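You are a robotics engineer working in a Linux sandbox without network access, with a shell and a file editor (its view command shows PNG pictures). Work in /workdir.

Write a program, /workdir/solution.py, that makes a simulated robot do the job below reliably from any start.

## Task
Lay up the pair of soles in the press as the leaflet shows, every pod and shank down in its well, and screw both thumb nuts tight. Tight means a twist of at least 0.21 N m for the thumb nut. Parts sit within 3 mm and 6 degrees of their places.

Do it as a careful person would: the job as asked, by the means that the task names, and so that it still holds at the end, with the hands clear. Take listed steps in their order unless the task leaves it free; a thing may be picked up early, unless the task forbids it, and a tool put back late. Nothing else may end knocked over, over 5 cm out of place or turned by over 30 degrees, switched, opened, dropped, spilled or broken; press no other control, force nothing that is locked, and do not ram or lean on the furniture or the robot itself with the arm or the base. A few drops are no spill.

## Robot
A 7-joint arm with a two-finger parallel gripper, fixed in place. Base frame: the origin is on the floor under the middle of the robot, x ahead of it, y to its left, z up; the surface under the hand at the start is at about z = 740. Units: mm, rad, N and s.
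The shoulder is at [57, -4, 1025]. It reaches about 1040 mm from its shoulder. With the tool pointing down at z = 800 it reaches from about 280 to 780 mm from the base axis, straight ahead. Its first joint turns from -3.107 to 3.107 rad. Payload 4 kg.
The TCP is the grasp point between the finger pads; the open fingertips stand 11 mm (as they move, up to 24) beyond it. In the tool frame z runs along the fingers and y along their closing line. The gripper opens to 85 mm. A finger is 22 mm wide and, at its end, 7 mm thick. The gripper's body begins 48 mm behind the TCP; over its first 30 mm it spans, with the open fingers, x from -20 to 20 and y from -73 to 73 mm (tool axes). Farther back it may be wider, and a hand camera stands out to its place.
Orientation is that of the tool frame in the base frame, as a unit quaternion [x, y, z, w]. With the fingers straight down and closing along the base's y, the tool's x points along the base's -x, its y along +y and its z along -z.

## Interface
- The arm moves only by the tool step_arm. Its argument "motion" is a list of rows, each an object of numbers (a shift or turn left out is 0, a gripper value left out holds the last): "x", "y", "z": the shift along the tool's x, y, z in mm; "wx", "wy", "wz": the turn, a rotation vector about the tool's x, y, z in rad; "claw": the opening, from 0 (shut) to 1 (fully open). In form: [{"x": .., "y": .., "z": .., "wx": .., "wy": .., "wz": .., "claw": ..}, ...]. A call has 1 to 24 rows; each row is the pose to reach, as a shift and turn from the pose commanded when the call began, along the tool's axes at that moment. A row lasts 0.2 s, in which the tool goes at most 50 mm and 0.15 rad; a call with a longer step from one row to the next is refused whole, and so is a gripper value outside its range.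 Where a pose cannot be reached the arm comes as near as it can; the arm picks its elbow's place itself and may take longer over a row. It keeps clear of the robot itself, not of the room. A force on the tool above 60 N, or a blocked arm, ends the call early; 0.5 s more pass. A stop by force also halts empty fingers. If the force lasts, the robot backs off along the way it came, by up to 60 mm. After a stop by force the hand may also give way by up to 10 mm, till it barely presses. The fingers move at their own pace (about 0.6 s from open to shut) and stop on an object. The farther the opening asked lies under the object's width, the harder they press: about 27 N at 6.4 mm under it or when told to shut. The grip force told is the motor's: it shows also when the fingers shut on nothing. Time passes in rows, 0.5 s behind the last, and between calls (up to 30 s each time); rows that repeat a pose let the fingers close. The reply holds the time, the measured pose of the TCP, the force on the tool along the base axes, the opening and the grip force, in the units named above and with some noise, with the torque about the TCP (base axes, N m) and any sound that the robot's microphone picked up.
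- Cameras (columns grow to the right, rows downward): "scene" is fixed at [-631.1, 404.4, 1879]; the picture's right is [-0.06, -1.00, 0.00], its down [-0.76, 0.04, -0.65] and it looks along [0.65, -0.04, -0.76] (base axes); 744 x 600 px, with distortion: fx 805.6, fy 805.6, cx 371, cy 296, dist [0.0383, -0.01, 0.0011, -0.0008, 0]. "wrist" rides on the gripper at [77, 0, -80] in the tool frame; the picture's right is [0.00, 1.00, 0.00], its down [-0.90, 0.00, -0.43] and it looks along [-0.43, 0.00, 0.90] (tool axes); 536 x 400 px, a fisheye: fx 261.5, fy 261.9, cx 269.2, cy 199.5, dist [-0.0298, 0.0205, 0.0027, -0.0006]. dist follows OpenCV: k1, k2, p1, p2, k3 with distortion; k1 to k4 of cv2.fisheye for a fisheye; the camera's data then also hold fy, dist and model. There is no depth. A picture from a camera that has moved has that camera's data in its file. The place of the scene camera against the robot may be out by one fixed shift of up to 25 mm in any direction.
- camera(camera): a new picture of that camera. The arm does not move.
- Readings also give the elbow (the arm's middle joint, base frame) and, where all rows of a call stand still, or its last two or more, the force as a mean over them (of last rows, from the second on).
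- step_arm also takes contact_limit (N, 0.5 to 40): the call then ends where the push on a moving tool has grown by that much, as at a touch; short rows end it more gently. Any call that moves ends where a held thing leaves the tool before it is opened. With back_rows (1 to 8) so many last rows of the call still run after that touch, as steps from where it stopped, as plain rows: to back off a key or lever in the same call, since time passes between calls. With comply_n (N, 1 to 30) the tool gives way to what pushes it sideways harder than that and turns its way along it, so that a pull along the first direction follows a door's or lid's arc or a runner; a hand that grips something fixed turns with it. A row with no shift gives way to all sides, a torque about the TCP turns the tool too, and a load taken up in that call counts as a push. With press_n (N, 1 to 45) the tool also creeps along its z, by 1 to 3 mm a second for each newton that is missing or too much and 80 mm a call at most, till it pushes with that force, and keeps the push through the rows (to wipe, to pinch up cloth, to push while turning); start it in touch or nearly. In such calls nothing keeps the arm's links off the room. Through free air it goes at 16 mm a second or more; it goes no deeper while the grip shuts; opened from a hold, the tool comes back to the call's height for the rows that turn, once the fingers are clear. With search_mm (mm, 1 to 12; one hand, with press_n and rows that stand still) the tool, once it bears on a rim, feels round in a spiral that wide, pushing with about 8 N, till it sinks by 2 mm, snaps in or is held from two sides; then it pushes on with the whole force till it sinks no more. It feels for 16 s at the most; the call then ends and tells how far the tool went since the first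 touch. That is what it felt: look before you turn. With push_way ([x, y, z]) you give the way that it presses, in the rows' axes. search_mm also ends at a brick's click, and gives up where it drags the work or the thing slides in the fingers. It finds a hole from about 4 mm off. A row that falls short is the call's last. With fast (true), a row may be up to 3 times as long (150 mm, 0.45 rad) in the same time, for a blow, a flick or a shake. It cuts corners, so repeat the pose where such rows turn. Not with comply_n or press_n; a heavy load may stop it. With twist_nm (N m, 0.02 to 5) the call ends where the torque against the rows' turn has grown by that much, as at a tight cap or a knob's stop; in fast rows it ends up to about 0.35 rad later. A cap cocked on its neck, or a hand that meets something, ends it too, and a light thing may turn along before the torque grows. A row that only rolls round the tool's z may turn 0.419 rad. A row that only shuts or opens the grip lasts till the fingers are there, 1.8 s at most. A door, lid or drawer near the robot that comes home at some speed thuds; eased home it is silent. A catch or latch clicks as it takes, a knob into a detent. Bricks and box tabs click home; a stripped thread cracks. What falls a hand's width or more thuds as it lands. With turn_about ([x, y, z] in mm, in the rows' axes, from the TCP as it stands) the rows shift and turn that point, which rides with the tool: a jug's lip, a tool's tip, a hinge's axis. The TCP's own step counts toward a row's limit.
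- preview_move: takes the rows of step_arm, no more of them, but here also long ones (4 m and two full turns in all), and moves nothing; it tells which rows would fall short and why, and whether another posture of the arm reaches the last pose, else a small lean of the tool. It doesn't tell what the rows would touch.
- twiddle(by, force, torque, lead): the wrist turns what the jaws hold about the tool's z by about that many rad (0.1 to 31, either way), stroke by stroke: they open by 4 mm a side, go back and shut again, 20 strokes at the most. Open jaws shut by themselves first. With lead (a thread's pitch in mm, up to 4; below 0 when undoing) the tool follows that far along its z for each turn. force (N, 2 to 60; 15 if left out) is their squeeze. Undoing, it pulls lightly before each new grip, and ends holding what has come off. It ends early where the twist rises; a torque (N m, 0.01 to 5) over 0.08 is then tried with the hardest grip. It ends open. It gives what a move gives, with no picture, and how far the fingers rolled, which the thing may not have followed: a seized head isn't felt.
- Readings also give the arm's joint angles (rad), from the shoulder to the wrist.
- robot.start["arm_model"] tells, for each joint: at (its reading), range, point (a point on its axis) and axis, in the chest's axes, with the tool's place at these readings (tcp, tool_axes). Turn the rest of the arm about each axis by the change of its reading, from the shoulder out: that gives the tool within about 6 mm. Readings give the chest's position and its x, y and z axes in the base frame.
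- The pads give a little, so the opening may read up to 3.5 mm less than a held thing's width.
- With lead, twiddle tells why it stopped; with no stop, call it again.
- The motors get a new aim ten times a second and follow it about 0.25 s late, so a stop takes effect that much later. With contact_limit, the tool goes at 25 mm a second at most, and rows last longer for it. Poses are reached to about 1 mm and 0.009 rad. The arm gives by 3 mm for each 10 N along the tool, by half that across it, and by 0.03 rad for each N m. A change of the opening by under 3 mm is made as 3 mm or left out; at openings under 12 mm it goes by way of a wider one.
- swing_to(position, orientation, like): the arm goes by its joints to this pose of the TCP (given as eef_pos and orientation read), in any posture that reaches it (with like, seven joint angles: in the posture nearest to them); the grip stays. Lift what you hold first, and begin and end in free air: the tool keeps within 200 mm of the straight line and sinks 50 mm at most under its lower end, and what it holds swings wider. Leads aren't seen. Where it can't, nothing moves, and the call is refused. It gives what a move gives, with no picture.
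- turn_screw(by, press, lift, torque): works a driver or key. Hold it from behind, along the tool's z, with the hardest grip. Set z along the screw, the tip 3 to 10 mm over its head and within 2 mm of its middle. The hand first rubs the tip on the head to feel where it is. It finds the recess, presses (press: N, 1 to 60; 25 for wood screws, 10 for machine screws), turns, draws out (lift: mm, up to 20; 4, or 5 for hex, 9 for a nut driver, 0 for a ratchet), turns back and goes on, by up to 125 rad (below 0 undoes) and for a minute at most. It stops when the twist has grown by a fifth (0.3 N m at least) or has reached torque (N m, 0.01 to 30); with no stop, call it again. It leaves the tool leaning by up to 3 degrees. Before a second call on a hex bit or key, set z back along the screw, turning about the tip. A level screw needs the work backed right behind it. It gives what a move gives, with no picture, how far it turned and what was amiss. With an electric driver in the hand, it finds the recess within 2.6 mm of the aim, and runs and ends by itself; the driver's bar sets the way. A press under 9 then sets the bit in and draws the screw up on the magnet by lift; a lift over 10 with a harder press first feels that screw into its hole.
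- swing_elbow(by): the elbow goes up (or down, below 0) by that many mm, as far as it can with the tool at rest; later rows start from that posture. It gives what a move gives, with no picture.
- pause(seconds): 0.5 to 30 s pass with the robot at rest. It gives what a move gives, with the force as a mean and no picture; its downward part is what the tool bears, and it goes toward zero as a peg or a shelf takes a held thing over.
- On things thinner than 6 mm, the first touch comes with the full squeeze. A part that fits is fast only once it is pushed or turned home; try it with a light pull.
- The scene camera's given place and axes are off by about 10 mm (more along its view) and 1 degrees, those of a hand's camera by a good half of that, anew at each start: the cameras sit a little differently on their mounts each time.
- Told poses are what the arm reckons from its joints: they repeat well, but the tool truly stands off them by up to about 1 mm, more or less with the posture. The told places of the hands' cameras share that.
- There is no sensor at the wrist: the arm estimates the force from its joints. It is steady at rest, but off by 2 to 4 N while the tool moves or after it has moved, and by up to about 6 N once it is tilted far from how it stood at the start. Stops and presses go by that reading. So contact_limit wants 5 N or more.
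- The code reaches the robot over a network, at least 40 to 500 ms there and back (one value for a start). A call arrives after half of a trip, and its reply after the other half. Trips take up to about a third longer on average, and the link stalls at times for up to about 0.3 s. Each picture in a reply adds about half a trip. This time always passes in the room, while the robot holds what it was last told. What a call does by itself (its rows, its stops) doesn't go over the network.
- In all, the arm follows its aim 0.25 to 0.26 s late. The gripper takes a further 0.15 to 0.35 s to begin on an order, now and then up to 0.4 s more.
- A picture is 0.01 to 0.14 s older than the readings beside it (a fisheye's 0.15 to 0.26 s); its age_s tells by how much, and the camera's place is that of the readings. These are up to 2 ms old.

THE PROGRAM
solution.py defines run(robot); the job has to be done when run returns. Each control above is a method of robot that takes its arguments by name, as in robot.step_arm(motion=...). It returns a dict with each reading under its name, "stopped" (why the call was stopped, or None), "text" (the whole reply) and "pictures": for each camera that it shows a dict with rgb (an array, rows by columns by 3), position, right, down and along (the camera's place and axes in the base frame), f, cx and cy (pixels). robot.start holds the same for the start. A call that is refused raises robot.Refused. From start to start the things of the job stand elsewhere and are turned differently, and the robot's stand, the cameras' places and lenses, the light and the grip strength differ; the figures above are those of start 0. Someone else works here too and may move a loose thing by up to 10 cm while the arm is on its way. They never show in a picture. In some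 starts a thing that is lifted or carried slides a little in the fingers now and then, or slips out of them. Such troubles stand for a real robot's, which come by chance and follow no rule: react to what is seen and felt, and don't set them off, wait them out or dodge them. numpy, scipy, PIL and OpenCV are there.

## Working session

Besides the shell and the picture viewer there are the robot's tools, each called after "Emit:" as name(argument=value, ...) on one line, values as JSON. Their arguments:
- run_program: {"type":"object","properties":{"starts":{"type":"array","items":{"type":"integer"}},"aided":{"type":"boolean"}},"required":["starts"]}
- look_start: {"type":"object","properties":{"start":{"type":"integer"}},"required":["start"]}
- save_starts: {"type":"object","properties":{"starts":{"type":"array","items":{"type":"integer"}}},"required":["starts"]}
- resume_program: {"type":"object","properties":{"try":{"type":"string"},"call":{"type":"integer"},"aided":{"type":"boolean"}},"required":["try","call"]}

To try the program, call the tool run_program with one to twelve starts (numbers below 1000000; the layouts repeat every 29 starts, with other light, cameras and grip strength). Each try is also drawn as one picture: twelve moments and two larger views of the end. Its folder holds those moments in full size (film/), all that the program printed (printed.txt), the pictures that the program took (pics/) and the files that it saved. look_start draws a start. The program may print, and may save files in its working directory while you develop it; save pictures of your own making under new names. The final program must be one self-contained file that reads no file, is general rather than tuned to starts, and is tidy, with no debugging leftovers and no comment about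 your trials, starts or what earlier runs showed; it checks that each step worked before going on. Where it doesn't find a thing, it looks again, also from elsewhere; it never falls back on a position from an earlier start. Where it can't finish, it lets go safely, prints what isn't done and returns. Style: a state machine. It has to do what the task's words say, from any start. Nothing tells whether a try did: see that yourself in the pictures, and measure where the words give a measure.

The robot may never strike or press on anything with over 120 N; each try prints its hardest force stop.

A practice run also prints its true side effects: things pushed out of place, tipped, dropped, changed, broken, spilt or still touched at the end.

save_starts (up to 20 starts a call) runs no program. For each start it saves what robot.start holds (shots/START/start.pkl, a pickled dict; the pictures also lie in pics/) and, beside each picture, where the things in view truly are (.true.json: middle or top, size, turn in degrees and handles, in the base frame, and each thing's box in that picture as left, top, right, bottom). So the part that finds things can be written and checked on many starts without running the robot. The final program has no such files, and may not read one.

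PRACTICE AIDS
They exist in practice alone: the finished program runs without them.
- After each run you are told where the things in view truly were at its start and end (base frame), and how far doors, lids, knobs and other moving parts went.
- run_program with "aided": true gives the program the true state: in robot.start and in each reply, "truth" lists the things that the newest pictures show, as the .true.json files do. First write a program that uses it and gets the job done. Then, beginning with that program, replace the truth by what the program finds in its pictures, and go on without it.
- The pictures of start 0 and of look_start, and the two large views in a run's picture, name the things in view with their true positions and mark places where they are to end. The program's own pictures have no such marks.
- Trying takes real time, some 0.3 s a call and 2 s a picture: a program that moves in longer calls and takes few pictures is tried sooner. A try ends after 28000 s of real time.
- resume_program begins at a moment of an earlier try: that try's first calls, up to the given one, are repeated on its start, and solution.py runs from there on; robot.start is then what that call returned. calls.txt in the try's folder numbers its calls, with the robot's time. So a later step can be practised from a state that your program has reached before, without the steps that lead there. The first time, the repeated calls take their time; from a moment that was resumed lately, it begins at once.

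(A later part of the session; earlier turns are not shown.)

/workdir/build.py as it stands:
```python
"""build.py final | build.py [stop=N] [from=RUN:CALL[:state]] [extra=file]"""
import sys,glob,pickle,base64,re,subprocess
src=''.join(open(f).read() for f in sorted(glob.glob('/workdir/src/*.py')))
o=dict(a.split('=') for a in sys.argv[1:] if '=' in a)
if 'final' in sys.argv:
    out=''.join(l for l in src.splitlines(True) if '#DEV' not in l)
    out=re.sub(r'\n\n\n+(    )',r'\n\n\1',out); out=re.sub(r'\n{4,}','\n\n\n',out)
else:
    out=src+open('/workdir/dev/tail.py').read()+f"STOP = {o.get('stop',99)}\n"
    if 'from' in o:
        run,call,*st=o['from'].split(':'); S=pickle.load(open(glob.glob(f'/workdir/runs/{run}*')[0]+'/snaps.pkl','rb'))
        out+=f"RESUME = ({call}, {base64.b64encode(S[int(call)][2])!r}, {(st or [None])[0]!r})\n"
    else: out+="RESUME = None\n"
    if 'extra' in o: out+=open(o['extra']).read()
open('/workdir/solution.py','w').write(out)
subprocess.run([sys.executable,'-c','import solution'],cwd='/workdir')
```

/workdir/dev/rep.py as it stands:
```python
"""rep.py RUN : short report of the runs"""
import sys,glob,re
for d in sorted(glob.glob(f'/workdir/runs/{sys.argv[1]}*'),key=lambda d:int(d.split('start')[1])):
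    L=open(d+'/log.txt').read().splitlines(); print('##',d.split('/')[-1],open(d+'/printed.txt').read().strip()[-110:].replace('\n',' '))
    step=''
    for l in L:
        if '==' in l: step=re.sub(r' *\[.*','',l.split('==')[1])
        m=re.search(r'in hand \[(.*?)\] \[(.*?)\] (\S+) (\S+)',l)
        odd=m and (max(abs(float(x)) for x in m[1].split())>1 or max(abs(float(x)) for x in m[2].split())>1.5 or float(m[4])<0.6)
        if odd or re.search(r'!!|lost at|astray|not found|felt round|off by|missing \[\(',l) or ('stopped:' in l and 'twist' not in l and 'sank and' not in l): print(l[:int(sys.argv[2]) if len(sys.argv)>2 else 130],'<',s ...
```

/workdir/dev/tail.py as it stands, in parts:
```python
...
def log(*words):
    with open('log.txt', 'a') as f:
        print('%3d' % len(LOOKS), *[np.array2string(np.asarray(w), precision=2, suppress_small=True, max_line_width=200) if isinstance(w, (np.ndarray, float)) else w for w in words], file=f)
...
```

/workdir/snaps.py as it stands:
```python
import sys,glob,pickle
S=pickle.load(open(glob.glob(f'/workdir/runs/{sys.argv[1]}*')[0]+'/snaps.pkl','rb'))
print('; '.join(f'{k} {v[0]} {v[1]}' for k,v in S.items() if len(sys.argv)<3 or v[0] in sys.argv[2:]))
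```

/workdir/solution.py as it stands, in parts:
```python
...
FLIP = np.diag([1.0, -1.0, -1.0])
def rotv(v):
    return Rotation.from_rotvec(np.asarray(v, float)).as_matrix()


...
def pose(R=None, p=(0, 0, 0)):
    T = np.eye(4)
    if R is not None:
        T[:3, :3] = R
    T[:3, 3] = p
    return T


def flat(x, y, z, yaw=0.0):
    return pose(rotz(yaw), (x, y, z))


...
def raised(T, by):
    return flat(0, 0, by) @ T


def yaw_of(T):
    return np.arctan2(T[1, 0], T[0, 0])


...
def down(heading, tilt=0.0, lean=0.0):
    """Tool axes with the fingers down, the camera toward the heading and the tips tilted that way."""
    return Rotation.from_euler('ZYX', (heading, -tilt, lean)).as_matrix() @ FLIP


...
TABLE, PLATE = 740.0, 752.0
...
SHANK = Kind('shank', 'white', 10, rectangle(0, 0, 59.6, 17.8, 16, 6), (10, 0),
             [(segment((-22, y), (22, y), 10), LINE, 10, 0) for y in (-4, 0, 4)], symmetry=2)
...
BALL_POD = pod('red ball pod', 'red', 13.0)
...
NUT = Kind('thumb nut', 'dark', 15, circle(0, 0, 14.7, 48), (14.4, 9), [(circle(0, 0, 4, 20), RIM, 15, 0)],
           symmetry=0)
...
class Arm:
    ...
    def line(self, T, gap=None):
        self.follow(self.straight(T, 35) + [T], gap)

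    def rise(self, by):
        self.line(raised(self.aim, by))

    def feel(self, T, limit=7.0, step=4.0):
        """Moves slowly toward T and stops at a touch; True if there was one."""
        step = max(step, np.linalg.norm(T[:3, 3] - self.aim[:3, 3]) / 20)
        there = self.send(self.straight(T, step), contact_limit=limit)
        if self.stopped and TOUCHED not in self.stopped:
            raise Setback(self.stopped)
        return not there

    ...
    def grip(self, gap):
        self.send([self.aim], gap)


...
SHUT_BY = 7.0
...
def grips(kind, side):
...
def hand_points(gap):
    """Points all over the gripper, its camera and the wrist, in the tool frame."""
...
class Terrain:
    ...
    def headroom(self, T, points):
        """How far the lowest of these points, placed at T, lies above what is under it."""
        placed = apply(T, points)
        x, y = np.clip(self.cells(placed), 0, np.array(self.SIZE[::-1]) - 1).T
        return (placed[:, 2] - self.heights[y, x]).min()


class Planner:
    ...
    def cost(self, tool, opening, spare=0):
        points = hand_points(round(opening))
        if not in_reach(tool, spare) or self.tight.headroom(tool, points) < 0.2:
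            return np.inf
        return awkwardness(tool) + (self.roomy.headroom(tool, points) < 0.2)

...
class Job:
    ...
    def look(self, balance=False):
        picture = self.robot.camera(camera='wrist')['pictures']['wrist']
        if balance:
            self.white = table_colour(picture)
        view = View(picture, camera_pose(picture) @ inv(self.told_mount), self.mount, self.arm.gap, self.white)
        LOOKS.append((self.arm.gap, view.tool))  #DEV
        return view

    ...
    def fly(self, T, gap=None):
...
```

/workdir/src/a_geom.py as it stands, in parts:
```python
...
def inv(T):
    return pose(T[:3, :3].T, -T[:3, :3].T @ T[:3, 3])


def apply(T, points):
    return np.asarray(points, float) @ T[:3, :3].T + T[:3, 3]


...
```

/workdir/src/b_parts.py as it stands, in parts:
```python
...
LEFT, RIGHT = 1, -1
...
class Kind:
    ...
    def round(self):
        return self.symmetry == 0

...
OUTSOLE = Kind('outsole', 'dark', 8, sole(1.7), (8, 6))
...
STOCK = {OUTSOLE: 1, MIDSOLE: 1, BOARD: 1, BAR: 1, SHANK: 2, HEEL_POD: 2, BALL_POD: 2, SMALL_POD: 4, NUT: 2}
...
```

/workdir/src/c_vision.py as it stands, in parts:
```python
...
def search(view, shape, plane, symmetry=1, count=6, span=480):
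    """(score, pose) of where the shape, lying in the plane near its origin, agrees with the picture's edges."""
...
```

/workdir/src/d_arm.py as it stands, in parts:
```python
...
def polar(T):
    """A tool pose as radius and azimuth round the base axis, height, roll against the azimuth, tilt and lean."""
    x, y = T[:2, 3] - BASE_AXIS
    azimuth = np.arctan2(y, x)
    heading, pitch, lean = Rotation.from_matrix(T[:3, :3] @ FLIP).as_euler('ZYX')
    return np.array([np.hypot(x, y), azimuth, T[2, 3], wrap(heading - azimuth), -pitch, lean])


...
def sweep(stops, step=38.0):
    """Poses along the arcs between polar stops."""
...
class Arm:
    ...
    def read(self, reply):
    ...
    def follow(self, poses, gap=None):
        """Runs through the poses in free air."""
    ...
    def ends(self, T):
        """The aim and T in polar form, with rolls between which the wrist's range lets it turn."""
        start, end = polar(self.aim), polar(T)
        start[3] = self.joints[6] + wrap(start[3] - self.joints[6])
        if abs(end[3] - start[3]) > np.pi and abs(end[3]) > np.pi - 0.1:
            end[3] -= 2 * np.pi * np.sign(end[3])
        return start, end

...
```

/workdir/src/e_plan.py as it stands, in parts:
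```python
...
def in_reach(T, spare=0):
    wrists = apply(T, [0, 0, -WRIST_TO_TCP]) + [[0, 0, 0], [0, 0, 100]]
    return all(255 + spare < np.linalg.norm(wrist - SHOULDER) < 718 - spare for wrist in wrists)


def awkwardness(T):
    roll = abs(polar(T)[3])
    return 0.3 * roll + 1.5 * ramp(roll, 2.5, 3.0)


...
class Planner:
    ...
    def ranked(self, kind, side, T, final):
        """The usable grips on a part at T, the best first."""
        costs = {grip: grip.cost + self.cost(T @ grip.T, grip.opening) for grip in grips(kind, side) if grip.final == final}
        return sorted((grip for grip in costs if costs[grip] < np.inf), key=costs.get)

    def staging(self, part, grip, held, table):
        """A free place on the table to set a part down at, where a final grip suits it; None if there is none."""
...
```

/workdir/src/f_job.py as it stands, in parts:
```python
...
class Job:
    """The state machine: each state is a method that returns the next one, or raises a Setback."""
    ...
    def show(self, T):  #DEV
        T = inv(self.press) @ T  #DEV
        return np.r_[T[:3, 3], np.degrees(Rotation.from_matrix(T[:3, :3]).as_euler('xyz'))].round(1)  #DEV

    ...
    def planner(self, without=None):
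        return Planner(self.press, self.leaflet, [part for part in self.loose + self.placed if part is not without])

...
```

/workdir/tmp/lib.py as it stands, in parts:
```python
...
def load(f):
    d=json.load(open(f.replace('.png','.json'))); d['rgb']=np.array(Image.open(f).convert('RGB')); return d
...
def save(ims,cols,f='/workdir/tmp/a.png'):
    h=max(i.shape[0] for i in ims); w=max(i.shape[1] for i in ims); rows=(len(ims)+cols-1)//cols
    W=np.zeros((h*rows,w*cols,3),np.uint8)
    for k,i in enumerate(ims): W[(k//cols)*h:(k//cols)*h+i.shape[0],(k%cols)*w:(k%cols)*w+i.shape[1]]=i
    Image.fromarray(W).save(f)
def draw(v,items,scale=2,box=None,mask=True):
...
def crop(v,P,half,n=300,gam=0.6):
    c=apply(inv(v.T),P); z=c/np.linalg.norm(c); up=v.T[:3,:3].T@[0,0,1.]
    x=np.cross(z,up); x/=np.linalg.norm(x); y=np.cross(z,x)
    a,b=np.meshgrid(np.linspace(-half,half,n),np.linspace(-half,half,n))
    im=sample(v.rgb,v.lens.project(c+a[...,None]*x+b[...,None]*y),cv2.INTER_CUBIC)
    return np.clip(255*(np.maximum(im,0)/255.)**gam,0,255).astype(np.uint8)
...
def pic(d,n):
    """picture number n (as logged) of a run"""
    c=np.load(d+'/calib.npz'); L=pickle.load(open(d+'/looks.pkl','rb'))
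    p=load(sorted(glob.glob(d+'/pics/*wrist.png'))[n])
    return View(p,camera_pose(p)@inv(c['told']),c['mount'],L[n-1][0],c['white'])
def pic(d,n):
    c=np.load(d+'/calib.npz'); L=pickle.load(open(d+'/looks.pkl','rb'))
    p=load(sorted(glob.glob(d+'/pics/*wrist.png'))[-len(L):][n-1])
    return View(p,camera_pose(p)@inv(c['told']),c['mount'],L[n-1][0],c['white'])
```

```bash
cd /workdir; python dev/rep.py 022 150 | cut -c1-190 | awk '/^##/{n=0} {if(n++<16)print}'
```

```text
## 022_start0 Done: the soles are laid up and both nuts are tight.
 26    in hand [-3.15 -1.27 -3.03] [-0.46  4.36 -1.94] 0.79 0.99 <  midsole (left)
 35    stopped: stopped in row 20: the held thing left the tool; the commanded pose is now the measured one force [ 0.1  0.2 -2.2] z 873.1 <  shank (left)
 35    off by [ -0.28  -9.66 -47.02   0.01   0.    -0.02]  <  shank (left)
 35    stopped: stopped in row 20: the held thing left the tool; the commanded pose is now the measured one force [ 0.1  0.2 -2.2] z 873.1 <  shank (left)
 35 !! setback in carry stopped in row 20: the held thing left the tool; the commanded pose is now the measured one <  shank (left)
 35    lost at [-12.2  70.6  92.3   0.3  -0.1   1.4] 11.2 <  shank (left)
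 56    in hand [ 0.11 -0.04 -0.02] [ 0.01 -1.69  0.  ] 0.88 0.93 <  yellow heel pod (right)
 61    in hand [ 0.22 -1.18  0.03] [ 0.02 -0.77  0.  ] 0.87 0.81 <  red ball pod (left)
 80    stopped: stopped in row 19: the held thing left the tool; the commanded pose is now the measured one force [ 1.3  1.2 -2. ] z 823.2 <  green small pod (left)
 80    off by [-17.36 -53.77  -2.31   0.     0.    -0.09]  <  green small pod (left)
 80    stopped: stopped in row 19: the held thing left the tool; the commanded pose is now the measured one force [ 1.3  1.2 -2. ] z 823.2 <  green small pod (left)
 80 !! setback in carry stopped in row 19: the held thing left the tool; the commanded pose is now the measured one <  green small pod (left)
 80    lost at [ 65.3 101.2  42.    0.   -0.    5.7] 13.2 <  green small pod (left)
 85    in hand [ 0.95 -0.83 -0.03] [ 0.02  0.19 -0.  ] 0.82 0.51 <  green small pod (left)
 90    in hand [0.02 0.1  0.01] [ 0.    0.01 -0.  ] 0.85 0.56 <  green small pod (right)
## 022_start2 Done: the soles are laid up and both nuts are tight.
 48 !! setback in pick the part is not under the hand <  yellow heel pod (left)
102    felt round [-2.32 -1.02 -1.01  0.44  1.85  0.84] <  press board (left)
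116    in hand [-1.33 -0.04 -0.1 ] [-0.    0.02 -0.09] 0.57 1. <  bar
117    felt round [-1.91  1.55 -0.81 -0.17  0.19  0.15] <  bar
122    felt round [-1.41 -1.02  7.38  0.18  0.37 -0.02] <  thumb nut (left)
## 022_start3 Done: the soles are laid up and both nuts are tight.
 33 !! setback in pick the part is not under the hand <  midsole (right)
 92    in hand [0.3  1.6  0.07] [-0.02 -0.21  0.  ] 0.85 0.7 <  green small pod (left)
## 022_start5 Done: the soles are laid up and both nuts are tight.
 24 !! setback in pick the part is not under the hand <  midsole (left)
 92    in hand [ 0.14 -0.1   0.01] [-0.   -0.07 -0.  ] 0.85 0.59 <  green small pod (right)
112    in hand [-0.5   0.03  0.1 ] [0.   1.62 0.05] 0.49 1. <  bar
112    felt round [-0.1   0.33 -0.75  0.52 -0.7  -0.11] <  bar
122    felt round [-1.09  0.35  7.09  0.06  0.26  0.04] <  thumb nut (right)
## 022_start6 Done: the soles are laid up and both nuts are tight.
 76    in hand [ 0.95 -0.77  0.01] [0.01 0.59 0.  ] 0.85 0.5 <  green small pod (left)
 81    in hand [1.33 0.3  0.02] [-0.01  0.28  0.  ] 0.86 0.46 <  green small pod (right)
## 022_start8 ight), press board (left), press board (right), bar, thumb nut (left), thumb nut (right), tightening the nuts.
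 26    in hand [-3.85 -0.99 -1.68] [-0.03  3.79 -1.24] 0.8 0.94 <  midsole (left)
 34    stopped: stopped in row 12: the held thing left the tool; the commanded pose is now the measured one force [ 0.7 -1.   0.4] z 876.5 <  midsole (right)
 34    off by [  59.06 -209.31  -34.46   -0.12    0.      0.64]  <  midsole (right)
 34    stopped: stopped in row 12: the held thing left the tool; the commanded pose is now the measured one force [ 0.7 -1.   0.4] z 876.5 <  midsole (right)
 34 !! setback in carry stopped in row 12: the held thing left the tool; the commanded pose is now the measured one <  midsole (right)
 34    lost at [ 58.7 134.9  98.2  -0.1  -0.1 -37.3] 45.2 <  midsole (right)
 37    not found <  midsole (right)
 50 missing [('midsole', -1)] 18 <  midsole (right)
 50 !! setback in seek the part is not to be seen <  midsole (right)
 53    not found <  midsole (right)
 66 missing [('midsole', -1)] 19 <  midsole (right)
 66 !! setback in seek the part is not to be seen <  midsole (right)
 69    not found <  midsole (right)
 82 missing [('midsole', -1)] 19 <  midsole (right)
 82 !! setback in seek the part is not to be seen <  midsole (right)
## 022_start9 ight), press board (left), press board (right), bar, thumb nut (left), thumb nut (right), tightening the nuts.
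 12 !! setback in seek the hand cannot get at it < 
 13 !! setback in seek the hand cannot get at it < 
 14 !! setback in seek the hand cannot get at it < 
 15 !! setback in seek the hand cannot get at it < 
 16 !! setback in seek the hand cannot get at it < 
 17 !! setback in seek the hand cannot get at it < 
 18 !! setback in seek the hand cannot get at it < 
 19 !! setback in seek the hand cannot get at it < 
 20 !! setback in seek the hand cannot get at it < 
## 022_start13 Done: the soles are laid up and both nuts are tight.
 20    stopped: stopped in row 7: the held thing left the tool; the commanded pose is now the measured one force [ 0.1 -0.5 -0.3] z 869.0 <  outsole (right)
 20    off by [-33.53 145.72 -51.24  -0.01  -0.     0.07]  <  outsole (right)
 20    stopped: stopped in row 7: the held thing left the tool; the commanded pose is now the measured one force [ 0.1 -0.5 -0.3] z 869.0 <  outsole (right)
 20 !! setback in carry stopped in row 7: the held thing left the tool; the commanded pose is now the measured one <  outsole (right)
 20    lost at [ -46.3 -201.4   92.2   -0.1    0.2   -4.2] 45.1 <  outsole (right)
 23 !! setback in pick the part is not under the hand <  outsole (right)
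 40 !! setback in pick the part is not under the hand <  midsole (right)
 88    stopped: stopped in row 22: the held thing left the tool; the commanded pose is now the measured one force [0.3 0.6 0.4] z 828.6 <  green small pod (right)
 88    off by [ 1.05 -0.26 -7.48  0.    0.   -0.  ]  <  green small pod (right)
 88    stopped: stopped in row 22: the held thing left the tool; the commanded pose is now the measured one force [0.3 0.6 0.4] z 828.6 <  green small pod (right)
 88 !! setback in carry stopped in row 22: the held thing left the tool; the commanded pose is now the measured one <  green small pod (right)
 88    lost at [ 43.  -72.6  48.1   0.1  -0.2  44.9] 12.7 <  green small pod (right)
 91    astray at [ 41.5 -71.   20.9  37.7   8.2   4.9] [ 41.6 -70.9  21.   38.    6.9   4.3] [ 40.6 -71.3  20.9  34.7  20.5   5.9] <  green small pod (right)
 99    stopped: stopped in row 12: the held thing left the tool; the commanded pose is now the measured one force [-0.1 -0.1  0.2] z 824.8 <  green small pod (left)
 99    off by [  -5.8  -132.66   -5.24   -0.      0.     -0.22]  <  green small pod (left)
## 022_start17 Done: the soles are laid up and both nuts are tight.
104    in hand [-1.31  0.09 -0.09] [ 0.   -0.34  0.13] 0.52 1. <  bar
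105    in hand [-0.39  0.12 -0.16] [0.01 1.98 0.21] 0.53 1. <  bar
105    felt round [ 0.24 -1.97  0.89  0.07 -2.31  0.01] <  bar
## 022_start22 Done: the soles are laid up and both nuts are tight.
111    felt round [-0.51 -1.22  7.1   0.36 -0.68  0.11] <  thumb nut (left)
116    felt round [-0.58 -0.71  7.12 -0.2  -0.19 -0.07] <  thumb nut (right)
## 022_start25 Done: the soles are laid up and both nuts are tight.
## 022_start27 Done: the soles are laid up and both nuts are tight.
 41    in hand [0.85 0.02 0.15] [ 0.   -2.63 -0.04] 0.69 1. <  shank (right)
```

```bash
cd /workdir; grep -A9 "lost at" runs/022_start0/log.txt | cut -c1-150; echo; grep -A12 "lost at" runs/022_start13/log.txt | cut -c1-150; echo; sed -n 1,5p runs/022_start9/log.txt | cut -c1-200; for s in 0 2 3 5 6 8 13 17 22 25 27; do echo $s $(grep -m1 " shut " runs/022_start$s/log.txt | awk '{print $4}') $(grep "twiddle 8" runs/022_start$s/log.txt | awk '{print $4":"$5}'); done
cat > tmp/t_v.py <<'E'
exec(open('/workdir/tmp/lib.py').read())
d=sys.argv[1]; ns=[int(a) for a in sys.argv[2:]]
save([draw(pic(d,n),[],1,mask=False) for n in ns],min(3,len(ns)))
E
python tmp/t_v.py runs/022_start8 35 36 37
```

```text
 35    lost at [-12.2  70.6  92.3   0.3  -0.1   1.4] 11.2
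 36    missed shank [-12.2  70.6 -12.    0.    0.    1.4]
 36    new shank [ 60.2 214.6 -12.    0.    0.   66.5] 1.
 36 == shank (left) [ 60.2 214.6 -12.    0.    0.   66.5] r 670.53
 39    shut 18.2 26.5 moved [ 0.1  -0.92 -0.28] 0.73 0.94 [0.97 0.05] J [1.3  0.44]
 39    goal cost 0.05 0.
 40    in hand [-0.02  0.03 -0.02] [ 0.   -0.21 -0.04] 0.73 1.
 40    midsole [ 0.3 54.9  0.1] [ 0.6 54.7  0.1] 0.68 0.97
 40    seat 5.88 [ 0.44 -0.05  5.88 -0.18 -0.11  0.07] [-1.1 -0.5 -1.2]
 40    tamp -0.34
--
 80    lost at [ 65.3 101.2  42.    0.   -0.    5.7] 13.2
 81    missed green small pod [ 65.3 101.2 -12.    0.    0.    5.7]
 81    new green small pod [ 67.2 168.  -12.    0.    0.  -44.9] 1.
 81 == green small pod (left) [ 67.2 168.  -12.    0.    0.  -44.9] r 661.14
 84    shut 20.8 27.5 moved [ 0.16 -0.98  0.  ] 0.82 0.81 [ 0.43 -0.61] J [1.24 0.4 ]
 84    goal cost 0.04 0.
 85    in hand [ 0.95 -0.83 -0.03] [ 0.02  0.19 -0.  ] 0.82 0.51
 85    midsole [-0.1 53.8  0.4] [ 0.3 54.4 -0.4] 0.36 0.61
 85    seat 6.66 [ 0.03  0.01  6.66  0.01 -0.11 -0.01] [ 1.4  0.4 -1.3]
 85    tamp -0.34

 20    lost at [ -46.3 -201.4   92.2   -0.1    0.2   -4.2] 45.1
 21 == outsole (right) [ -80.  -192.5  -12.     0.     0.   -16.9] r 466.12
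 23 !! setback in pick the part is not under the hand
 24    missed outsole [ -81.  -192.3  -12.     0.     0.   -17. ]
 24    new outsole [  -7.7 -214.1  -12.     0.     0.   -18.2] 1.
 24 == outsole (right) [  -7.7 -214.1  -12.     0.     0.   -18.2] r 540.45
 27    shut 52.3 19.6 moved [ 0.02 -0.81  1.82] 0.77 0.96 [-0.66 -3.9 ] J [ 0.44 -0.61]
 27    goal cost 0.06 0.
 28    in hand [ 0.01 -0.01 -0.16] [-0.    0.02  0.14] 0.77 0.99
 28    seat -0.01 [ 0.47  0.02 -0.01  0.03 -0.06  0.14] [-0.9  2.   4.4]
 29    lies [-0.39  0.54  0.    0.26] 1. 0.85
 29    stage with [ 0.28 -0.    0.  ] 52
 29 == midsole (left) [  74.  -309.6  -12.     0.     0.  -179.5] r 639.5
--
 88    lost at [ 43.  -72.6  48.1   0.1  -0.2  44.9] 12.7
 89    missed green small pod [ 43.  -72.6 -12.    0.    0.   44.9]
 90    missed green small pod [ 43.  -72.6 -12.    0.    0.   44.9]
 91    missed green small pod [ 43.  -72.6 -12.    0.    0.   44.9]
 91    astray at [ 41.5 -71.   20.9  37.7   8.2   4.9] [ 41.6 -70.9  21.   38.    6.9   4.3] [ 40.6 -71.3  20.9  34.7  20.5   5.9]
 91    tamp -0.84
 92    stage with [0.01 0.87 0.  ] 20.7
 92 == green small pod (left) [141.1 526.6 -12.    0.    0.   -0.2] r 957.75
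 95    shut 20.9 19.8 moved [-0.34 -0.34  0.  ] 0.85 0.92 [-0.67 -0.78] J [ 0.36 -0.3 ]
 95    set down at [-52.  330.2 -12.    0.    0.   -0.2]
 96    in hand [ 0.01 -0.05 -0.06] [-0.   -0.56 -0.  ] 0.86 1.
 96 == green small pod (left) [-52.  330.2 -12.    0.    0.   -0.2] r 682.44
 99    shut 20.9 19.6 moved [-0.38  0.3   0.  ] 0.87 0.76 [-0.51 -2.63] J [ 1.24 -0.09]
--
 99    lost at [ 42.5 175.1  44.5  -0.   -0.3  27.5] 13.7
100    missed green small pod [ 42.5 175.1 -12.    0.    0.   27.5]
100    new green small pod [ 26.5 214.  -12.    0.    0.   -0.2] 1.
100 == green small pod (left) [ 26.5 214.  -12.    0.    0.   -0.2] r 672.7
103    shut 20.9 19.7 moved [-0.4   0.32  0.  ] 0.86 0.88 [-0.52 -0.98] J [ 1.19 -0.14]
103    goal cost 0.01 15.
104    in hand [ 0.23 -0.01  0.04] [ 0.02 -0.27  0.  ] 0.86 0.69
104    midsole [-0.8 56.  -0.4] [-1.2 55.5 -0.3] 0.36 0.76
104    seat 6.22 [ 0.42 -0.31  6.22 -0.09  0.08  0.12] [ 0.  -1.4  2.3]
104    tamp -0.84
105    stage with [-0.04  0.17  0.  ] 20.7
105 == green small pod (right) [-203.   502.4  -12.     0.     0.    -0.2] r 729.84
108    shut 20.9 20.2 moved [-0.06 -0.06  0.  ] 0.86 0.72 [-0.55 -1.79] J [ 1.02 -0.2 ]

  6 press [502.16 422.7  752.  ] 44.73 miss 0.09 told [ 76.86   0.07 -80.12]
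  7 leaflet [208.3 -93.5 -12.    0.    0.    6. ]
 12 missing [] 19
 12 !! setback in seek the hand cannot get at it
 13 !! setback in seek the hand cannot get at it
0 25.5 0.06:3.33 0.3:3.44 0.3:0.02 0.3:0.04 0.26:0.02
2 37.7 0.06:8.85 0.06:3.33 0.3:3.54 0.3:0.02 0.26:0.04
3 17.8 0.06:2.63 0.3:3.72 0.3:2.76 0.26:0.04
5 21.9 0.06:8.69 0.06:2.86 0.3:3.44 0.3:0. 0.26:0.04
6 16.3 0.06:3.26 0.3:4.15 0.3:0.04 0.26:0.19
8 19.1
13 20. 0.06:2.65 0.3:3.54 0.3:0.02 0.26:0.19
17 38.1 0.06:3. 0.3:3.72 0.3:0.02 0.26:0.02
22 22.3 0.06:3.11 0.3:3.72 0.3:0.04 0.26:0.04
25 24. 0.06:3.39 0.3:3.89 0.3:0.17 0.26:0.04
27 28.8 0.06:3.53 0.3:3.53 0.3:0.02 0.26:0.04
```

View /workdir/tmp/a.png

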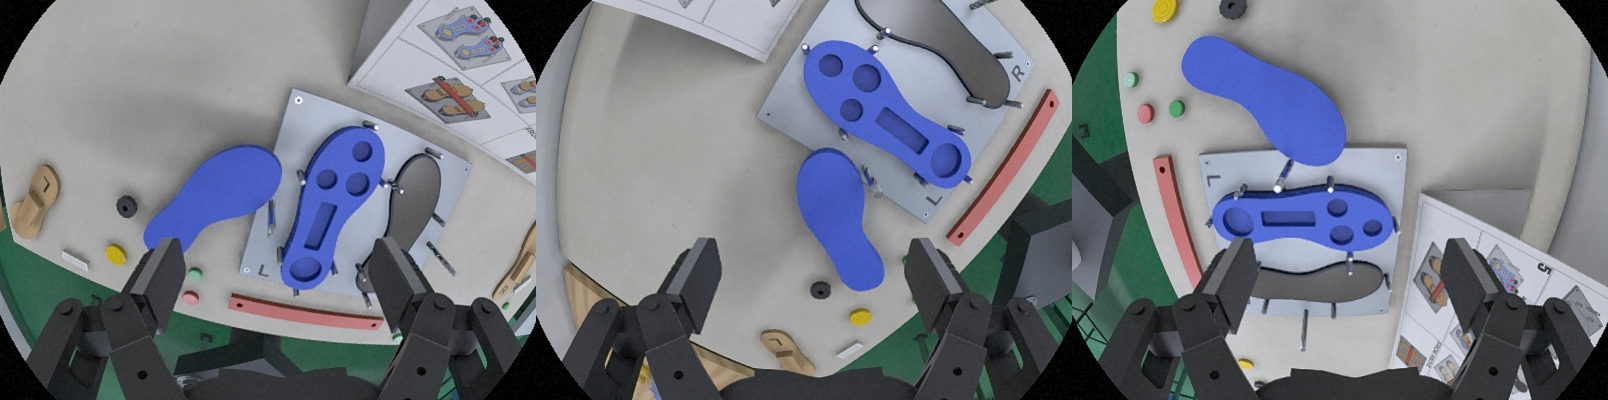

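```bash
cd /workdir; cat > tmp/t_c.py <<'E'
exec(open('/workdir/tmp/lib.py').read())
ims=[]
for d,n,x,y,h in (('022_start0',38,60.2,214.6,40),('022_start0',82,67.2,168,20),('022_start0',83,67.2,168,20),('022_start13',102,26.5,214,20),('022_start13',94,141.1,526.6,20),('022_start13',107,-203,502.4,20)):
    d='runs/'+d; c=np.load(d+'/calib.npz'); v=pic(d,n)
    ims.append(crop(v,apply(c['press'],[x,y,-4]),h,260,0.9))
import re
for d,name,k in (('022_start0','shank',0),('022_start0','shank',2),('022_start0','green',0),('022_start0','green',2),('022_start0','yellow',0),('022_start0','red ball',0)):
    d='runs/'+d; c=np.load(d+'/calib.npz')
    l=[l for l in open(d+'/log.txt') if '== '+name in l][k]; n=int(l.split()[0]); x,y=map(float,re.search(r'\[(.*?)\]',l)[1].split()[:2])
    ims.append(crop(pic(d,n+2),apply(c['press'],[x,y,-4]),40 if name=='shank' else 25,260,0.9))
save(ims,6)
E
python tmp/t_c.py
```

```text
(no output)
```

View /workdir/tmp/a.png

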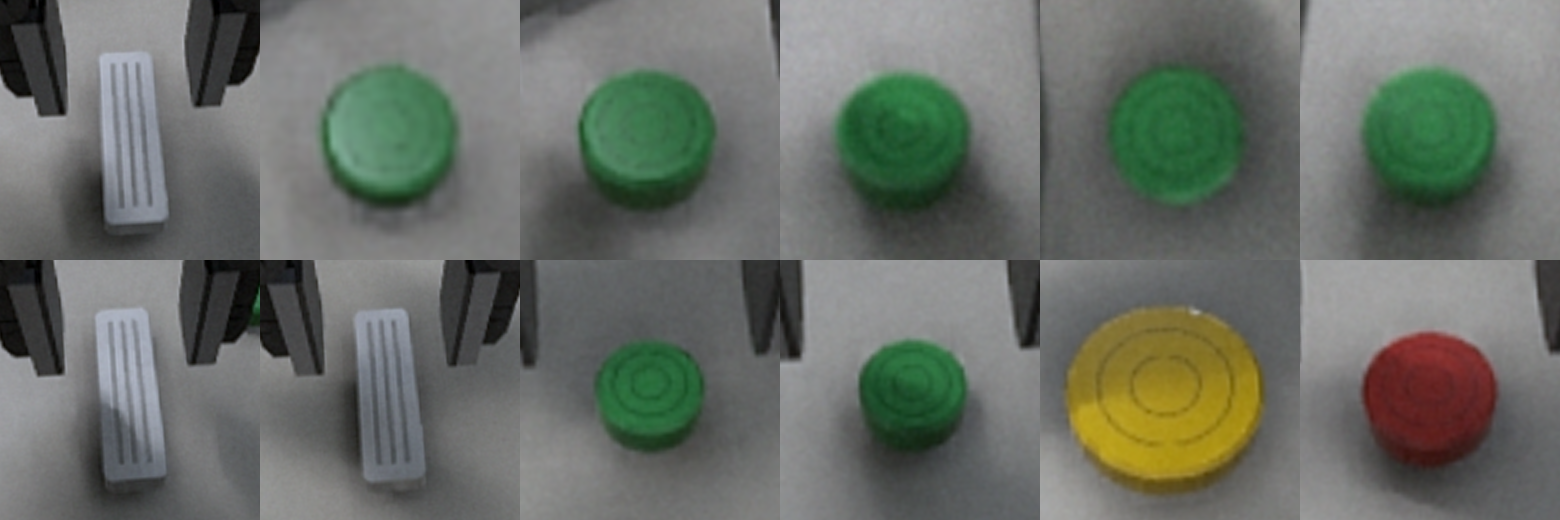

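```bash
cd /workdir; cat >> tmp/lib.py <<'E'
import io
def log(*a): print(*a)
def snapjob(d,call=None,state=None,k=0):
    S=pickle.load(open(d+'/snaps.pkl','rb'))
    if call is None: call=[c for c,v in S.items() if v[0]==state][k]
    job=Job.__new__(Job)
    class U(pickle.Unpickler):
        def persistent_load(s,k):
            if k[0]=='M': return getattr(job,k[1:])
            return None if k=='robot' else globals()[k[1:]] if k[0]=='C' else next(x for x in STOCK if x.name==k[1:])
    dd,name=U(io.BytesIO(S[call][2])).load(); job.__dict__.update(dd); return job
E
cat > tmp/t9.py <<'E'
exec(open('/workdir/tmp/lib.py').read())
j=snapjob('runs/022_start9',state='seek')
for p in j.loose: print(p.kind.name,p.side,j.show(p.T),polar(p.T)[0].round())
p=[p for p in j.loose if p.kind is OUTSOLE and p.side==LEFT][0]
pl=j.planner(); o=j.planner(without=p)
for g in pl.ranked(p.kind,p.side,p.T,False): print(polar(p.T@g.T).round(2),g.opening,o.staging(p,g,inv(g.T),j.table) is not None)
E
python tmp/t9.py
```

```text
outsole 1 [  54.3  216.1  -12.     0.     0.  -176.2] 697.0
outsole -1 [  17.  -200.   -12.     0.     0.     1.6] 663.0
midsole 1 [  10.2 -301.1  -12.     0.     0.     2.1] 696.0
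midsole -1 [ 47.4 324.7 -12.    0.    0.    5. ] 730.0
shank 1 [-213.   381.2  -12.     0.     0.   107.2] 544.0
shank 1 [-113.4 -438.4  -12.     0.     0.   111.6] 671.0
yellow heel pod 1 [-136.2  335.4  -12.     0.     0.   -44.7] 576.0
red ball pod 1 [-100.9  217.2  -12.     0.     0.   -44.7] 551.0
red ball pod 1 [-129.  -509.8  -12.     0.     0.   -44.7] 710.0
green small pod 1 [-154.1 -376.8  -12.     0.     0.   -44.7] 600.0
green small pod 1 [-130.2  434.5  -12.     0.     0.   -44.7] 641.0
green small pod 1 [-138.  -107.3  -12.     0.     0.   -44.7] 488.0
press board 1 [  13.   504.3  -12.     0.     0.  -115.7] 796.0
press board -1 [ 170.  -473.1  -12.     0.     0.   148.2] 919.0
thumb nut 1 [-166.5 -262.5  -12.     0.     0.   -44.7] 522.0
yellow heel pod 1 [-228.9 -237.8  -12.     0.     0.   -44.7] 456.0
thumb nut 1 [-200.8  151.4  -12.     0.     0.   -44.7] 434.0
bar 1 [-207.2  -50.2  -12.     0.     0.    94.8] 409.0
green small pod 1 [-178.2  233.1  -12.     0.     0.   -44.7] 487.0
[706.44   1.07 763.82  -0.22   0.17  -0.  ] 66 False
[705.79   1.07 764.73  -0.22   0.35  -0.  ] 66 False
[704.99   1.07 764.95  -0.22   0.52   0.  ] 66 False
[703.82   1.07 764.44  -0.22   0.7   -0.  ] 66 False
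[701.36   1.07 763.25  -0.22   0.87  -0.  ] 66 False
[698.49   1.07 761.81  -0.22   1.01  -0.  ] 66 False
[705.79   1.07 764.73  -0.22   0.35  -0.  ] 59 False
[706.44   1.07 763.82   2.92  -0.17   0.  ] 66 False
[704.99   1.07 764.95  -0.22   0.52   0.  ] 59 False
[705.79   1.07 764.73   2.92  -0.35   0.  ] 66 False
[703.82   1.07 764.44  -0.22   0.7   -0.  ] 59 False
[701.36   1.07 763.25  -0.22   0.87  -0.  ] 59 False
[698.49   1.07 761.81  -0.22   1.01  -0.  ] 59 False
[705.79   1.07 764.73   2.92  -0.35   0.  ] 59 False
```

```bash
cd /workdir; grep -h " shut " runs/022*/log.txt | sed 's/.*J \[//; s/\]//' | awk '{a=$2<0?-$2:$2; if(a>2.0) print}' | tr '\n' ';'; echo; grep -h "stage with" runs/022*/log.txt | sed 's/.*with//' | tr '\n' ';'; echo; grep -h "goal cost" runs/022*/log.txt | awk '$4>0.6{print $4}' | tr '\n' ' '; python - <<'E'
import pickle
s=pickle.load(open('/workdir/shots/0/start.pkl','rb'))
print([ (j['range']) for j in (s['arm_model']['joints'] if 'joints' in s['arm_model'] else s['arm_model'])])
E
grep -h " lies " runs/022*/log.txt | sed 's/.*lies//; s/[][]//g' | awk '{d=sqrt($1*$1+$2*$2+$3*$3); if(d>2.2||$6<0.65) print}' | tr '\n' ';'
```

```text
1.29 2.07; 1.16 -2.11;
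 [-0.61  0.52 -0.  ] 33.; [ 0.75  0.17 -0.  ] 33.; [ 0.28 -0.    0.  ] 52; [0.12 0.17 0.  ] 25.7; [0.01 0.87 0.  ] 20.7; [-0.04  0.17  0.  ] 20.7; [-0.83  0.7   0.  ] 33.; [-0.18  0.52  0.  ] 18; [0.41 0.35 0.  ] 68.; [-0.66 -0.    0.  ] 52; [ 0.12 -0.    0.  ] 25.7; [0.5  0.35 0.  ] 68.; [0.   0.52 0.  ] 33.; [-0.13  0.17  0.  ] 25.7; [-0.82  0.17  0.  ] 33.; [ 0.1  -0.17  0.  ] 20.7; [0.03 0.7  0.  ] 20.7; [0.13 0.35 0.  ] 20.7; [-0.69  0.52  0.  ] 33.; [0.48 0.17 0.  ] 33.; [0.48 0.17 0.  ] 52; [-0.39  0.17  0.  ] 18; [ 0.03  0.17 -0.  ] 60; [ 0.04  0.7  -0.  ] 68.; [0.22 0.17 0.  ] 18; [-0.08  0.35  0.  ] 20.7; [0.73 0.87 0.  ] 33.; [ 1.53 -0.17  0.  ] 28; [-0.12  0.7   0.  ] 13;
2.38 0.61 2.23 0.68 2.42 2.4 2.43 1.75 2.42 2.43 2.41 2.09   0.63 -2.75  0.    0.05 1. 0.83; -0.34  1.28  2.08  0.   1. 0.79;Traceback (most recent call last):
  File "<stdin>", line 3, in <module>
TypeError: string indices must be integers, not 'str'
```

```bash
cd /workdir; python snaps.py 022_start25 seek | cut -c1-400; cat > dev/x3.py <<'E'
def flip_test(self):
    for kind in (BALL_POD, SHANK, NUT):
        pl = self.planner()
        opts = [(pl.cost(p.T @ g.T, g.opening), i, k) for i, p in enumerate(self.loose) if p.kind is kind
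                for k, g in enumerate(grips(kind, LEFT)) if g.width != 18 and abs(polar(p.T @ g.T)[4] - np.radians(58)) < 0.02]
        c, i, k = min(opts)
        log(kind.name, c)
        if c == np.inf: continue
        p, g = self.loose[i], grips(kind, LEFT)[k]
        tool = p.T @ g.T
        self.fly(raised(tool, 28), g.opening)
        self.arm.feel(tool, 8, step=9)
        self.arm.grip(g.width - SHUT_BY)
        self.arm.rise(50)
        centre = apply(p.T, [0, 0, kind.height / 2])
        turn = pose(rotv(tool[:3, 1] * np.radians(-82)))
        t2 = flat(*centre[:2], TABLE + (9 if kind is SHANK else kind.size)) @ turn @ flat(*-centre) @ tool
        log('t2', polar(t2), self.planner(without=p).cost(t2, g.opening), self.planner(without=p).tight.headroom(t2, hand_points(30)))
        self.arm.line(raised(t2, 50))
        self.arm.feel(raised(t2, -2), step=4)
        log('down', self.arm.T[2, 3] - t2[2, 3])
        self.arm.grip(g.opening)
        self.arm.rise(60)
        self.look()
        h = yaw_of(tool @ pose(FLIP))
        T = pose(down(h, 0.9), centre) @ flat(0, 0, -70)
        self.arm.line(raised(T, 60), 85); self.arm.line(T)
        self.look(); log('at', centre)
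        self.arm.rise(120)
Job.flip_test = flip_test
E
python build.py from=022_start25:$(python snaps.py 022_start25 seek | tr ';' '\n' | grep -m1 "shank" | awk '{print $1}'):flip_test extra=dev/x3.py; grep -o "^RESUME = ([0-9]*" solution.py
```

```text
25 seek outsole (left); 218 seek green small pod (right)Traceback (most recent call last):
  File "/workdir/build.py", line 12, in <module>
    out+=f"RESUME = ({call}, {base64.b64encode(S[int(call)][2])!r}, {(st or [None])[0]!r})\n"
                                                 ~~~^^^^^^
ValueError: invalid literal for int() with base 10: ''
```

```bash
cd /workdir; python snaps.py 022_start25 | cut -c1-900
```

```text
0 find_press outsole (left); 3 gauge outsole (left); 13 find_leaflet outsole (left); 15 survey outsole (left); 25 seek outsole (left); 27 pick outsole (left); 32 carry outsole (left); 33 align outsole (left); 35 seat outsole (left); 37 check outsole (left); 39 tick_off outsole (left); 41 pick outsole (right); 46 carry outsole (right); 47 align outsole (right); 49 seat outsole (right); 51 check outsole (right); 53 tick_off outsole (right); 55 pick midsole (left); 60 carry midsole (left); 62 align midsole (left); 64 seat midsole (left); 66 check midsole (left); 68 tick_off midsole (left); 70 pick midsole (right); 75 carry midsole (right); 77 align midsole (right); 79 seat midsole (right); 81 check midsole (right); 83 tick_off midsole (right); 85 pick shank (left); 90 carry shank (left); 91 align shank (left); 93 seat shank (left); 95 tamp shank (left); 98 check shank (left); 100 tick_off s
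```

```bash
cd /workdir; python build.py from=022_start25:25:flip_test extra=dev/x3.py; grep -o "^RESUME = ([0-9]*" solution.py
```

```text
RESUME = (25
```

Emit:
resume_program(try="022_start25", call=25)

```text
start 25: the program ran to its end; ended at 1151 s after 373 calls; force stops 0; side effects: none; picture: runs/023_start25/film.png
truly, at the start (base frame, mm): left outsole middle [573.0, 312.0, 744.0], turned -93.0 degrees; left midsole middle [493.0, -220.0, 748.0], turned -90.0 degrees; left press board middle [403.0, 591.0, 752.0], turned 174.0 degrees; yellow heel pod middle [336.0, 328.0, 745.0], turned -88.0 degrees; red ball pod middle [311.0, 596.0, 745.0], turned 158.0 degrees; green small pod middle [269.0, 93.0, 745.0], turned 169.0 degrees; green small pod middle [299.0, 470.0, 745.0], turned -33.0 degrees; white arch shank middle [407.0, 260.0, 745.0], turned -30.0 degrees; right outsole middle [626.0, -108.0, 744.0], turned -83.0 degrees; right midsole middle [520.0, 417.0, 748.0], turned -92.0 degrees; right press board middle [515.0, -348.0, 752.0], turned 96.0 degrees; yellow heel pod middle [380.0, -445.0, 745.0], turned -103.0 degrees; red ball pod middle [396.0, -115.0, 745.0], turned 55.0 degrees; green small pod middle [361.0, 64.0, 745.0], turned 94.0 degrees; green small pod middle [267.0, -341.0, 745.0], turned 174.0 degrees; white arch shank middle [333.0, -323.0, 745.0], turned -61.0 degrees
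truly, at the end (base frame, mm): left outsole middle [503.0, 150.0, 756.0], turned -90.0 degrees; left midsole middle [503.0, 151.0, 768.0], turned -90.0 degrees; left press board middle [503.0, 150.0, 789.0], turned -90.0 degrees; right outsole middle [503.0, 40.0, 756.0], turned -89.0 degrees; right midsole middle [503.0, 40.0, 768.0], turned -90.0 degrees; right press board middle [503.0, 39.0, 789.0], turned -90.0 degrees; red clamp bar middle [496.0, 95.0, 807.0], turned -90.0 degrees; thumb nut middle [496.0, 214.0, 819.0], turned 84.0 degrees; thumb nut middle [496.0, -24.0, 819.0], turned -173.0 degrees; leaflet middle [824.0, 209.0, 873.0], turned -88.0 degrees
Done: the soles are laid up and both nuts are tight.
```

```bash
cd /workdir; head -24 runs/023_start25/log.txt | cut -c1-170
```

```text
  0 red ball pod 0.04
  0 t2 [662.62   1.17 769.84  -0.12  -0.42   0.  ] inf 3.71
  0    off by [-4.5   0.39  3.69  0.    0.18 -0.  ] 8]
out of reach, approached as far as the arm can: row 13 (row 13: joint 4 at its end (1 is at the shoulder); short by 2.0 mm and 0.052 rad)
joints allow a turn about the tool's z of: [2.793, -3.142]
chest position: [-0.1, -0.2, 1024.7]
chest axes: [[1.0, 0.0, 0.0], [0.0, 1.0, 0.0], [0.0, 0.0, 1.0]]
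  0    off by [-5.92  0.66  4.1   0.    0.18  0.  ] 4.0]
out of reach, approached as far as the arm can: row 2 (row 2: joint 4 at its end (1 is at the shoulder); short by 4.0 mm and 0.052 rad)
joints allow a turn about the tool's z of: [2.793, -3.142]
chest position: [-0.1, -0.2, 1024.7]
chest axes: [[1.0, 0.0, 0.0], [0.0, 1.0, 0.0], [0.0, 0.0, 1.0]]
  0 !! setback in flip_test the arm fell short
  0    off by [20.17 -0.19 89.68 -0.    0.   -0.  ] 094.9]
out of reach, approached as far as the arm can: row 2 (row 2: joint 4 at its end (1 is at the shoulder); short by 6.0 mm and 0.0 rad)
joints allow a turn about the tool's z of: [2.793, -3.142]
chest position: [-0.1, -0.2, 1024.7]
chest axes: [[1.0, 0.0, 0.0], [0.0, 1.0, 0.0], [0.0, 0.0, 1.0]]
  0    off by [12.46  0.68 66.75 -0.    0.01 -0.  ] 0]
out of reach, approached as far as the arm can: row 3 (row 3: joint 4, 6 at its end (1 is at the shoulder); short by 22.0 mm and 0.0 rad)
joints allow a turn about the tool's z of: [2.793, -3.142]
chest position: [-0.1, -0.2, 1024.7]
chest axes: [[1.0, 0.0, 0.0], [0.0, 1.0, 0.0], [0.0, 0.0, 1.0]]
  0 !! setback in recover the arm fell short
```

```bash
cd /workdir; python - <<'E'
from dev.ed import *
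sub('dev/x3.py',"""        log('t2',""","""        t2 = min((flat(*centre[:2], 0, a) @ flat(*-centre[:2], 0) @ t2 for a in np.radians(range(-180, 180, 15))), key=lambda T: (not in_reach(T, 15)) * 10 + awkwardness(T))
        log('t2',""",
"        self.arm.line(raised(t2, 50))\n","        self.arm.follow(sweep(list(self.arm.ends(raised(t2, 50)))))\n",
"""        h = yaw_of(tool @ pose(FLIP))
        T = pose(down(h, 0.9), centre) @ flat(0, 0, -70)
        self.arm.line(raised(T, 60), 85); self.arm.line(T)
        self.look(); log('at', centre)
""","""        h = yaw_of(t2 @ pose(FLIP))
        T = pose(down(h, 0.5), centre) @ flat(0, 0, -100)
        self.arm.line(raised(T, 60), 85); self.arm.line(T)
        self.look(); log('at', centre)
""","Job.flip_test = flip_test","Job.flip_test = flip_test\nPATIENCE = 1")
E
python build.py from=022_start25:25:flip_test extra=dev/x3.py
```

```text
(no output)
```

Emit:
resume_program(try="022_start25", call=25)

```text
start 25: the program ran to its end; ended at 96 s after 18 calls; force stops 0; side effects: none; picture: runs/024_start25/film.png
truly, at the start (base frame, mm): left outsole middle [573.0, 312.0, 744.0], turned -93.0 degrees; left midsole middle [493.0, -220.0, 748.0], turned -90.0 degrees; left press board middle [403.0, 591.0, 752.0], turned 174.0 degrees; yellow heel pod middle [336.0, 328.0, 745.0], turned -88.0 degrees; red ball pod middle [311.0, 596.0, 745.0], turned 158.0 degrees; green small pod middle [269.0, 93.0, 745.0], turned 169.0 degrees; green small pod middle [299.0, 470.0, 745.0], turned -33.0 degrees; white arch shank middle [407.0, 260.0, 745.0], turned -30.0 degrees; right outsole middle [626.0, -108.0, 744.0], turned -83.0 degrees; right midsole middle [520.0, 417.0, 748.0], turned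 -92.0 degrees; right press board middle [515.0, -348.0, 752.0], turned 96.0 degrees; yellow heel pod middle [380.0, -445.0, 745.0], turned -103.0 degrees; red ball pod middle [396.0, -115.0, 745.0], turned 55.0 degrees; green small pod middle [361.0, 64.0, 745.0], turned 94.0 degrees; green small pod middle [267.0, -341.0, 745.0], turned 174.0 degrees; white arch shank middle [333.0, -323.0, 745.0], turned -61.0 degrees
truly, at the end (base frame, mm): left outsole middle [573.0, 312.0, 744.0], turned -93.0 degrees; left midsole middle [493.0, -220.0, 748.0], turned -90.0 degrees; left press board middle [403.0, 591.0, 752.0], turned 174.0 degrees; yellow heel pod middle [336.0, 328.0, 745.0], turned -88.0 degrees; red ball pod middle [314.0, 600.0, 753.0], turned 75.0 degrees; green small pod middle [269.0, 93.0, 745.0], turned 169.0 degrees; green small pod middle [299.0, 470.0, 745.0], turned -33.0 degrees; white arch shank middle [407.0, 260.0, 745.0], turned -30.0 degrees; right outsole middle [626.0, -108.0, 744.0], turned -83.0 degrees; right midsole middle [520.0, 417.0, 748.0], turned -92.0 degrees; right press board middle [515.0, -348.0, 752.0], turned 96.0 degrees; yellow heel pod middle [380.0, -445.0, 745.0], turned -103.0 degrees; red ball pod middle [396.0, -115.0, 745.0], turned 55.0 degrees; green small pod middle [361.0, 64.0, 745.0], turned 94.0 degrees; green small pod middle [267.0, -341.0, 745.0], turned 174.0 degrees; white arch shank middle [333.0, -323.0, 745.0], turned -61.0 degrees
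Stopped, as the arm fell short. Not done: outsole (left), outsole (right), midsole (left), midsole (right), shank (left), shank (right), yellow heel pod (left), yellow heel pod (right), red ball pod (left), red ball pod (right), green small pod (left), green small pod (right), green small pod (left), green small pod (right), press board (left), press board (right), bar, thumb nut (left), thumb nut (right), tightening the nuts.
```

```bash
cd /workdir; head -5 runs/024_start25/log.txt | cut -c1-150; ls runs/024_start25/pics | grep png; python - <<'E'
exec(open('/workdir/tmp/lib.py').read())
d='runs/024_start25'; n=len(pickle.load(open(d+'/looks.pkl','rb')))
save([crop(pic(d,k+1),np.array([314,600,753.]),30,350,0.9) for k in range(n)],3)
E
```

```text
  0 red ball pod 0.04
  0 t2 [648.8    1.15 769.84  -1.41  -0.42   0.  ] 0.42 3.71
  0 down -0.44
  2 at [309.99 596.09 745.  ]
  2 shank 2.26
033_wrist.png
045_wrist.png
049_wrist.png
```

View /workdir/tmp/a.png

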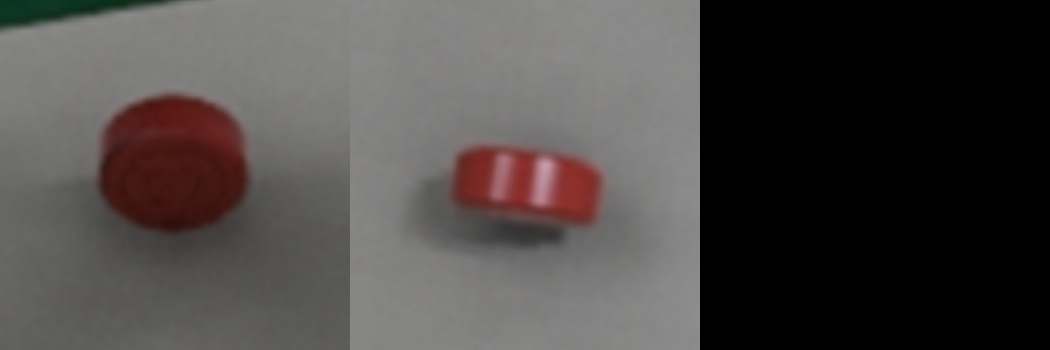

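```bash
cd /workdir; python - <<'E'
from dev.ed import *
sub('dev/x3.py',"down(h, 0.5), centre) @ flat(0, 0, -100)","down(h, 1.15), centre) @ flat(0, 0, -100)",
"self.arm.line(raised(T, 60), 85); self.arm.line(T)","self.arm.line(raised(T, 90), 85); self.arm.line(raised(T, 30))",
"for kind in (BALL_POD, SHANK, NUT):","for kind in (BALL_POD,):")
E
python build.py from=022_start25:25:flip_test extra=dev/x3.py
```

```text
(no output)
```

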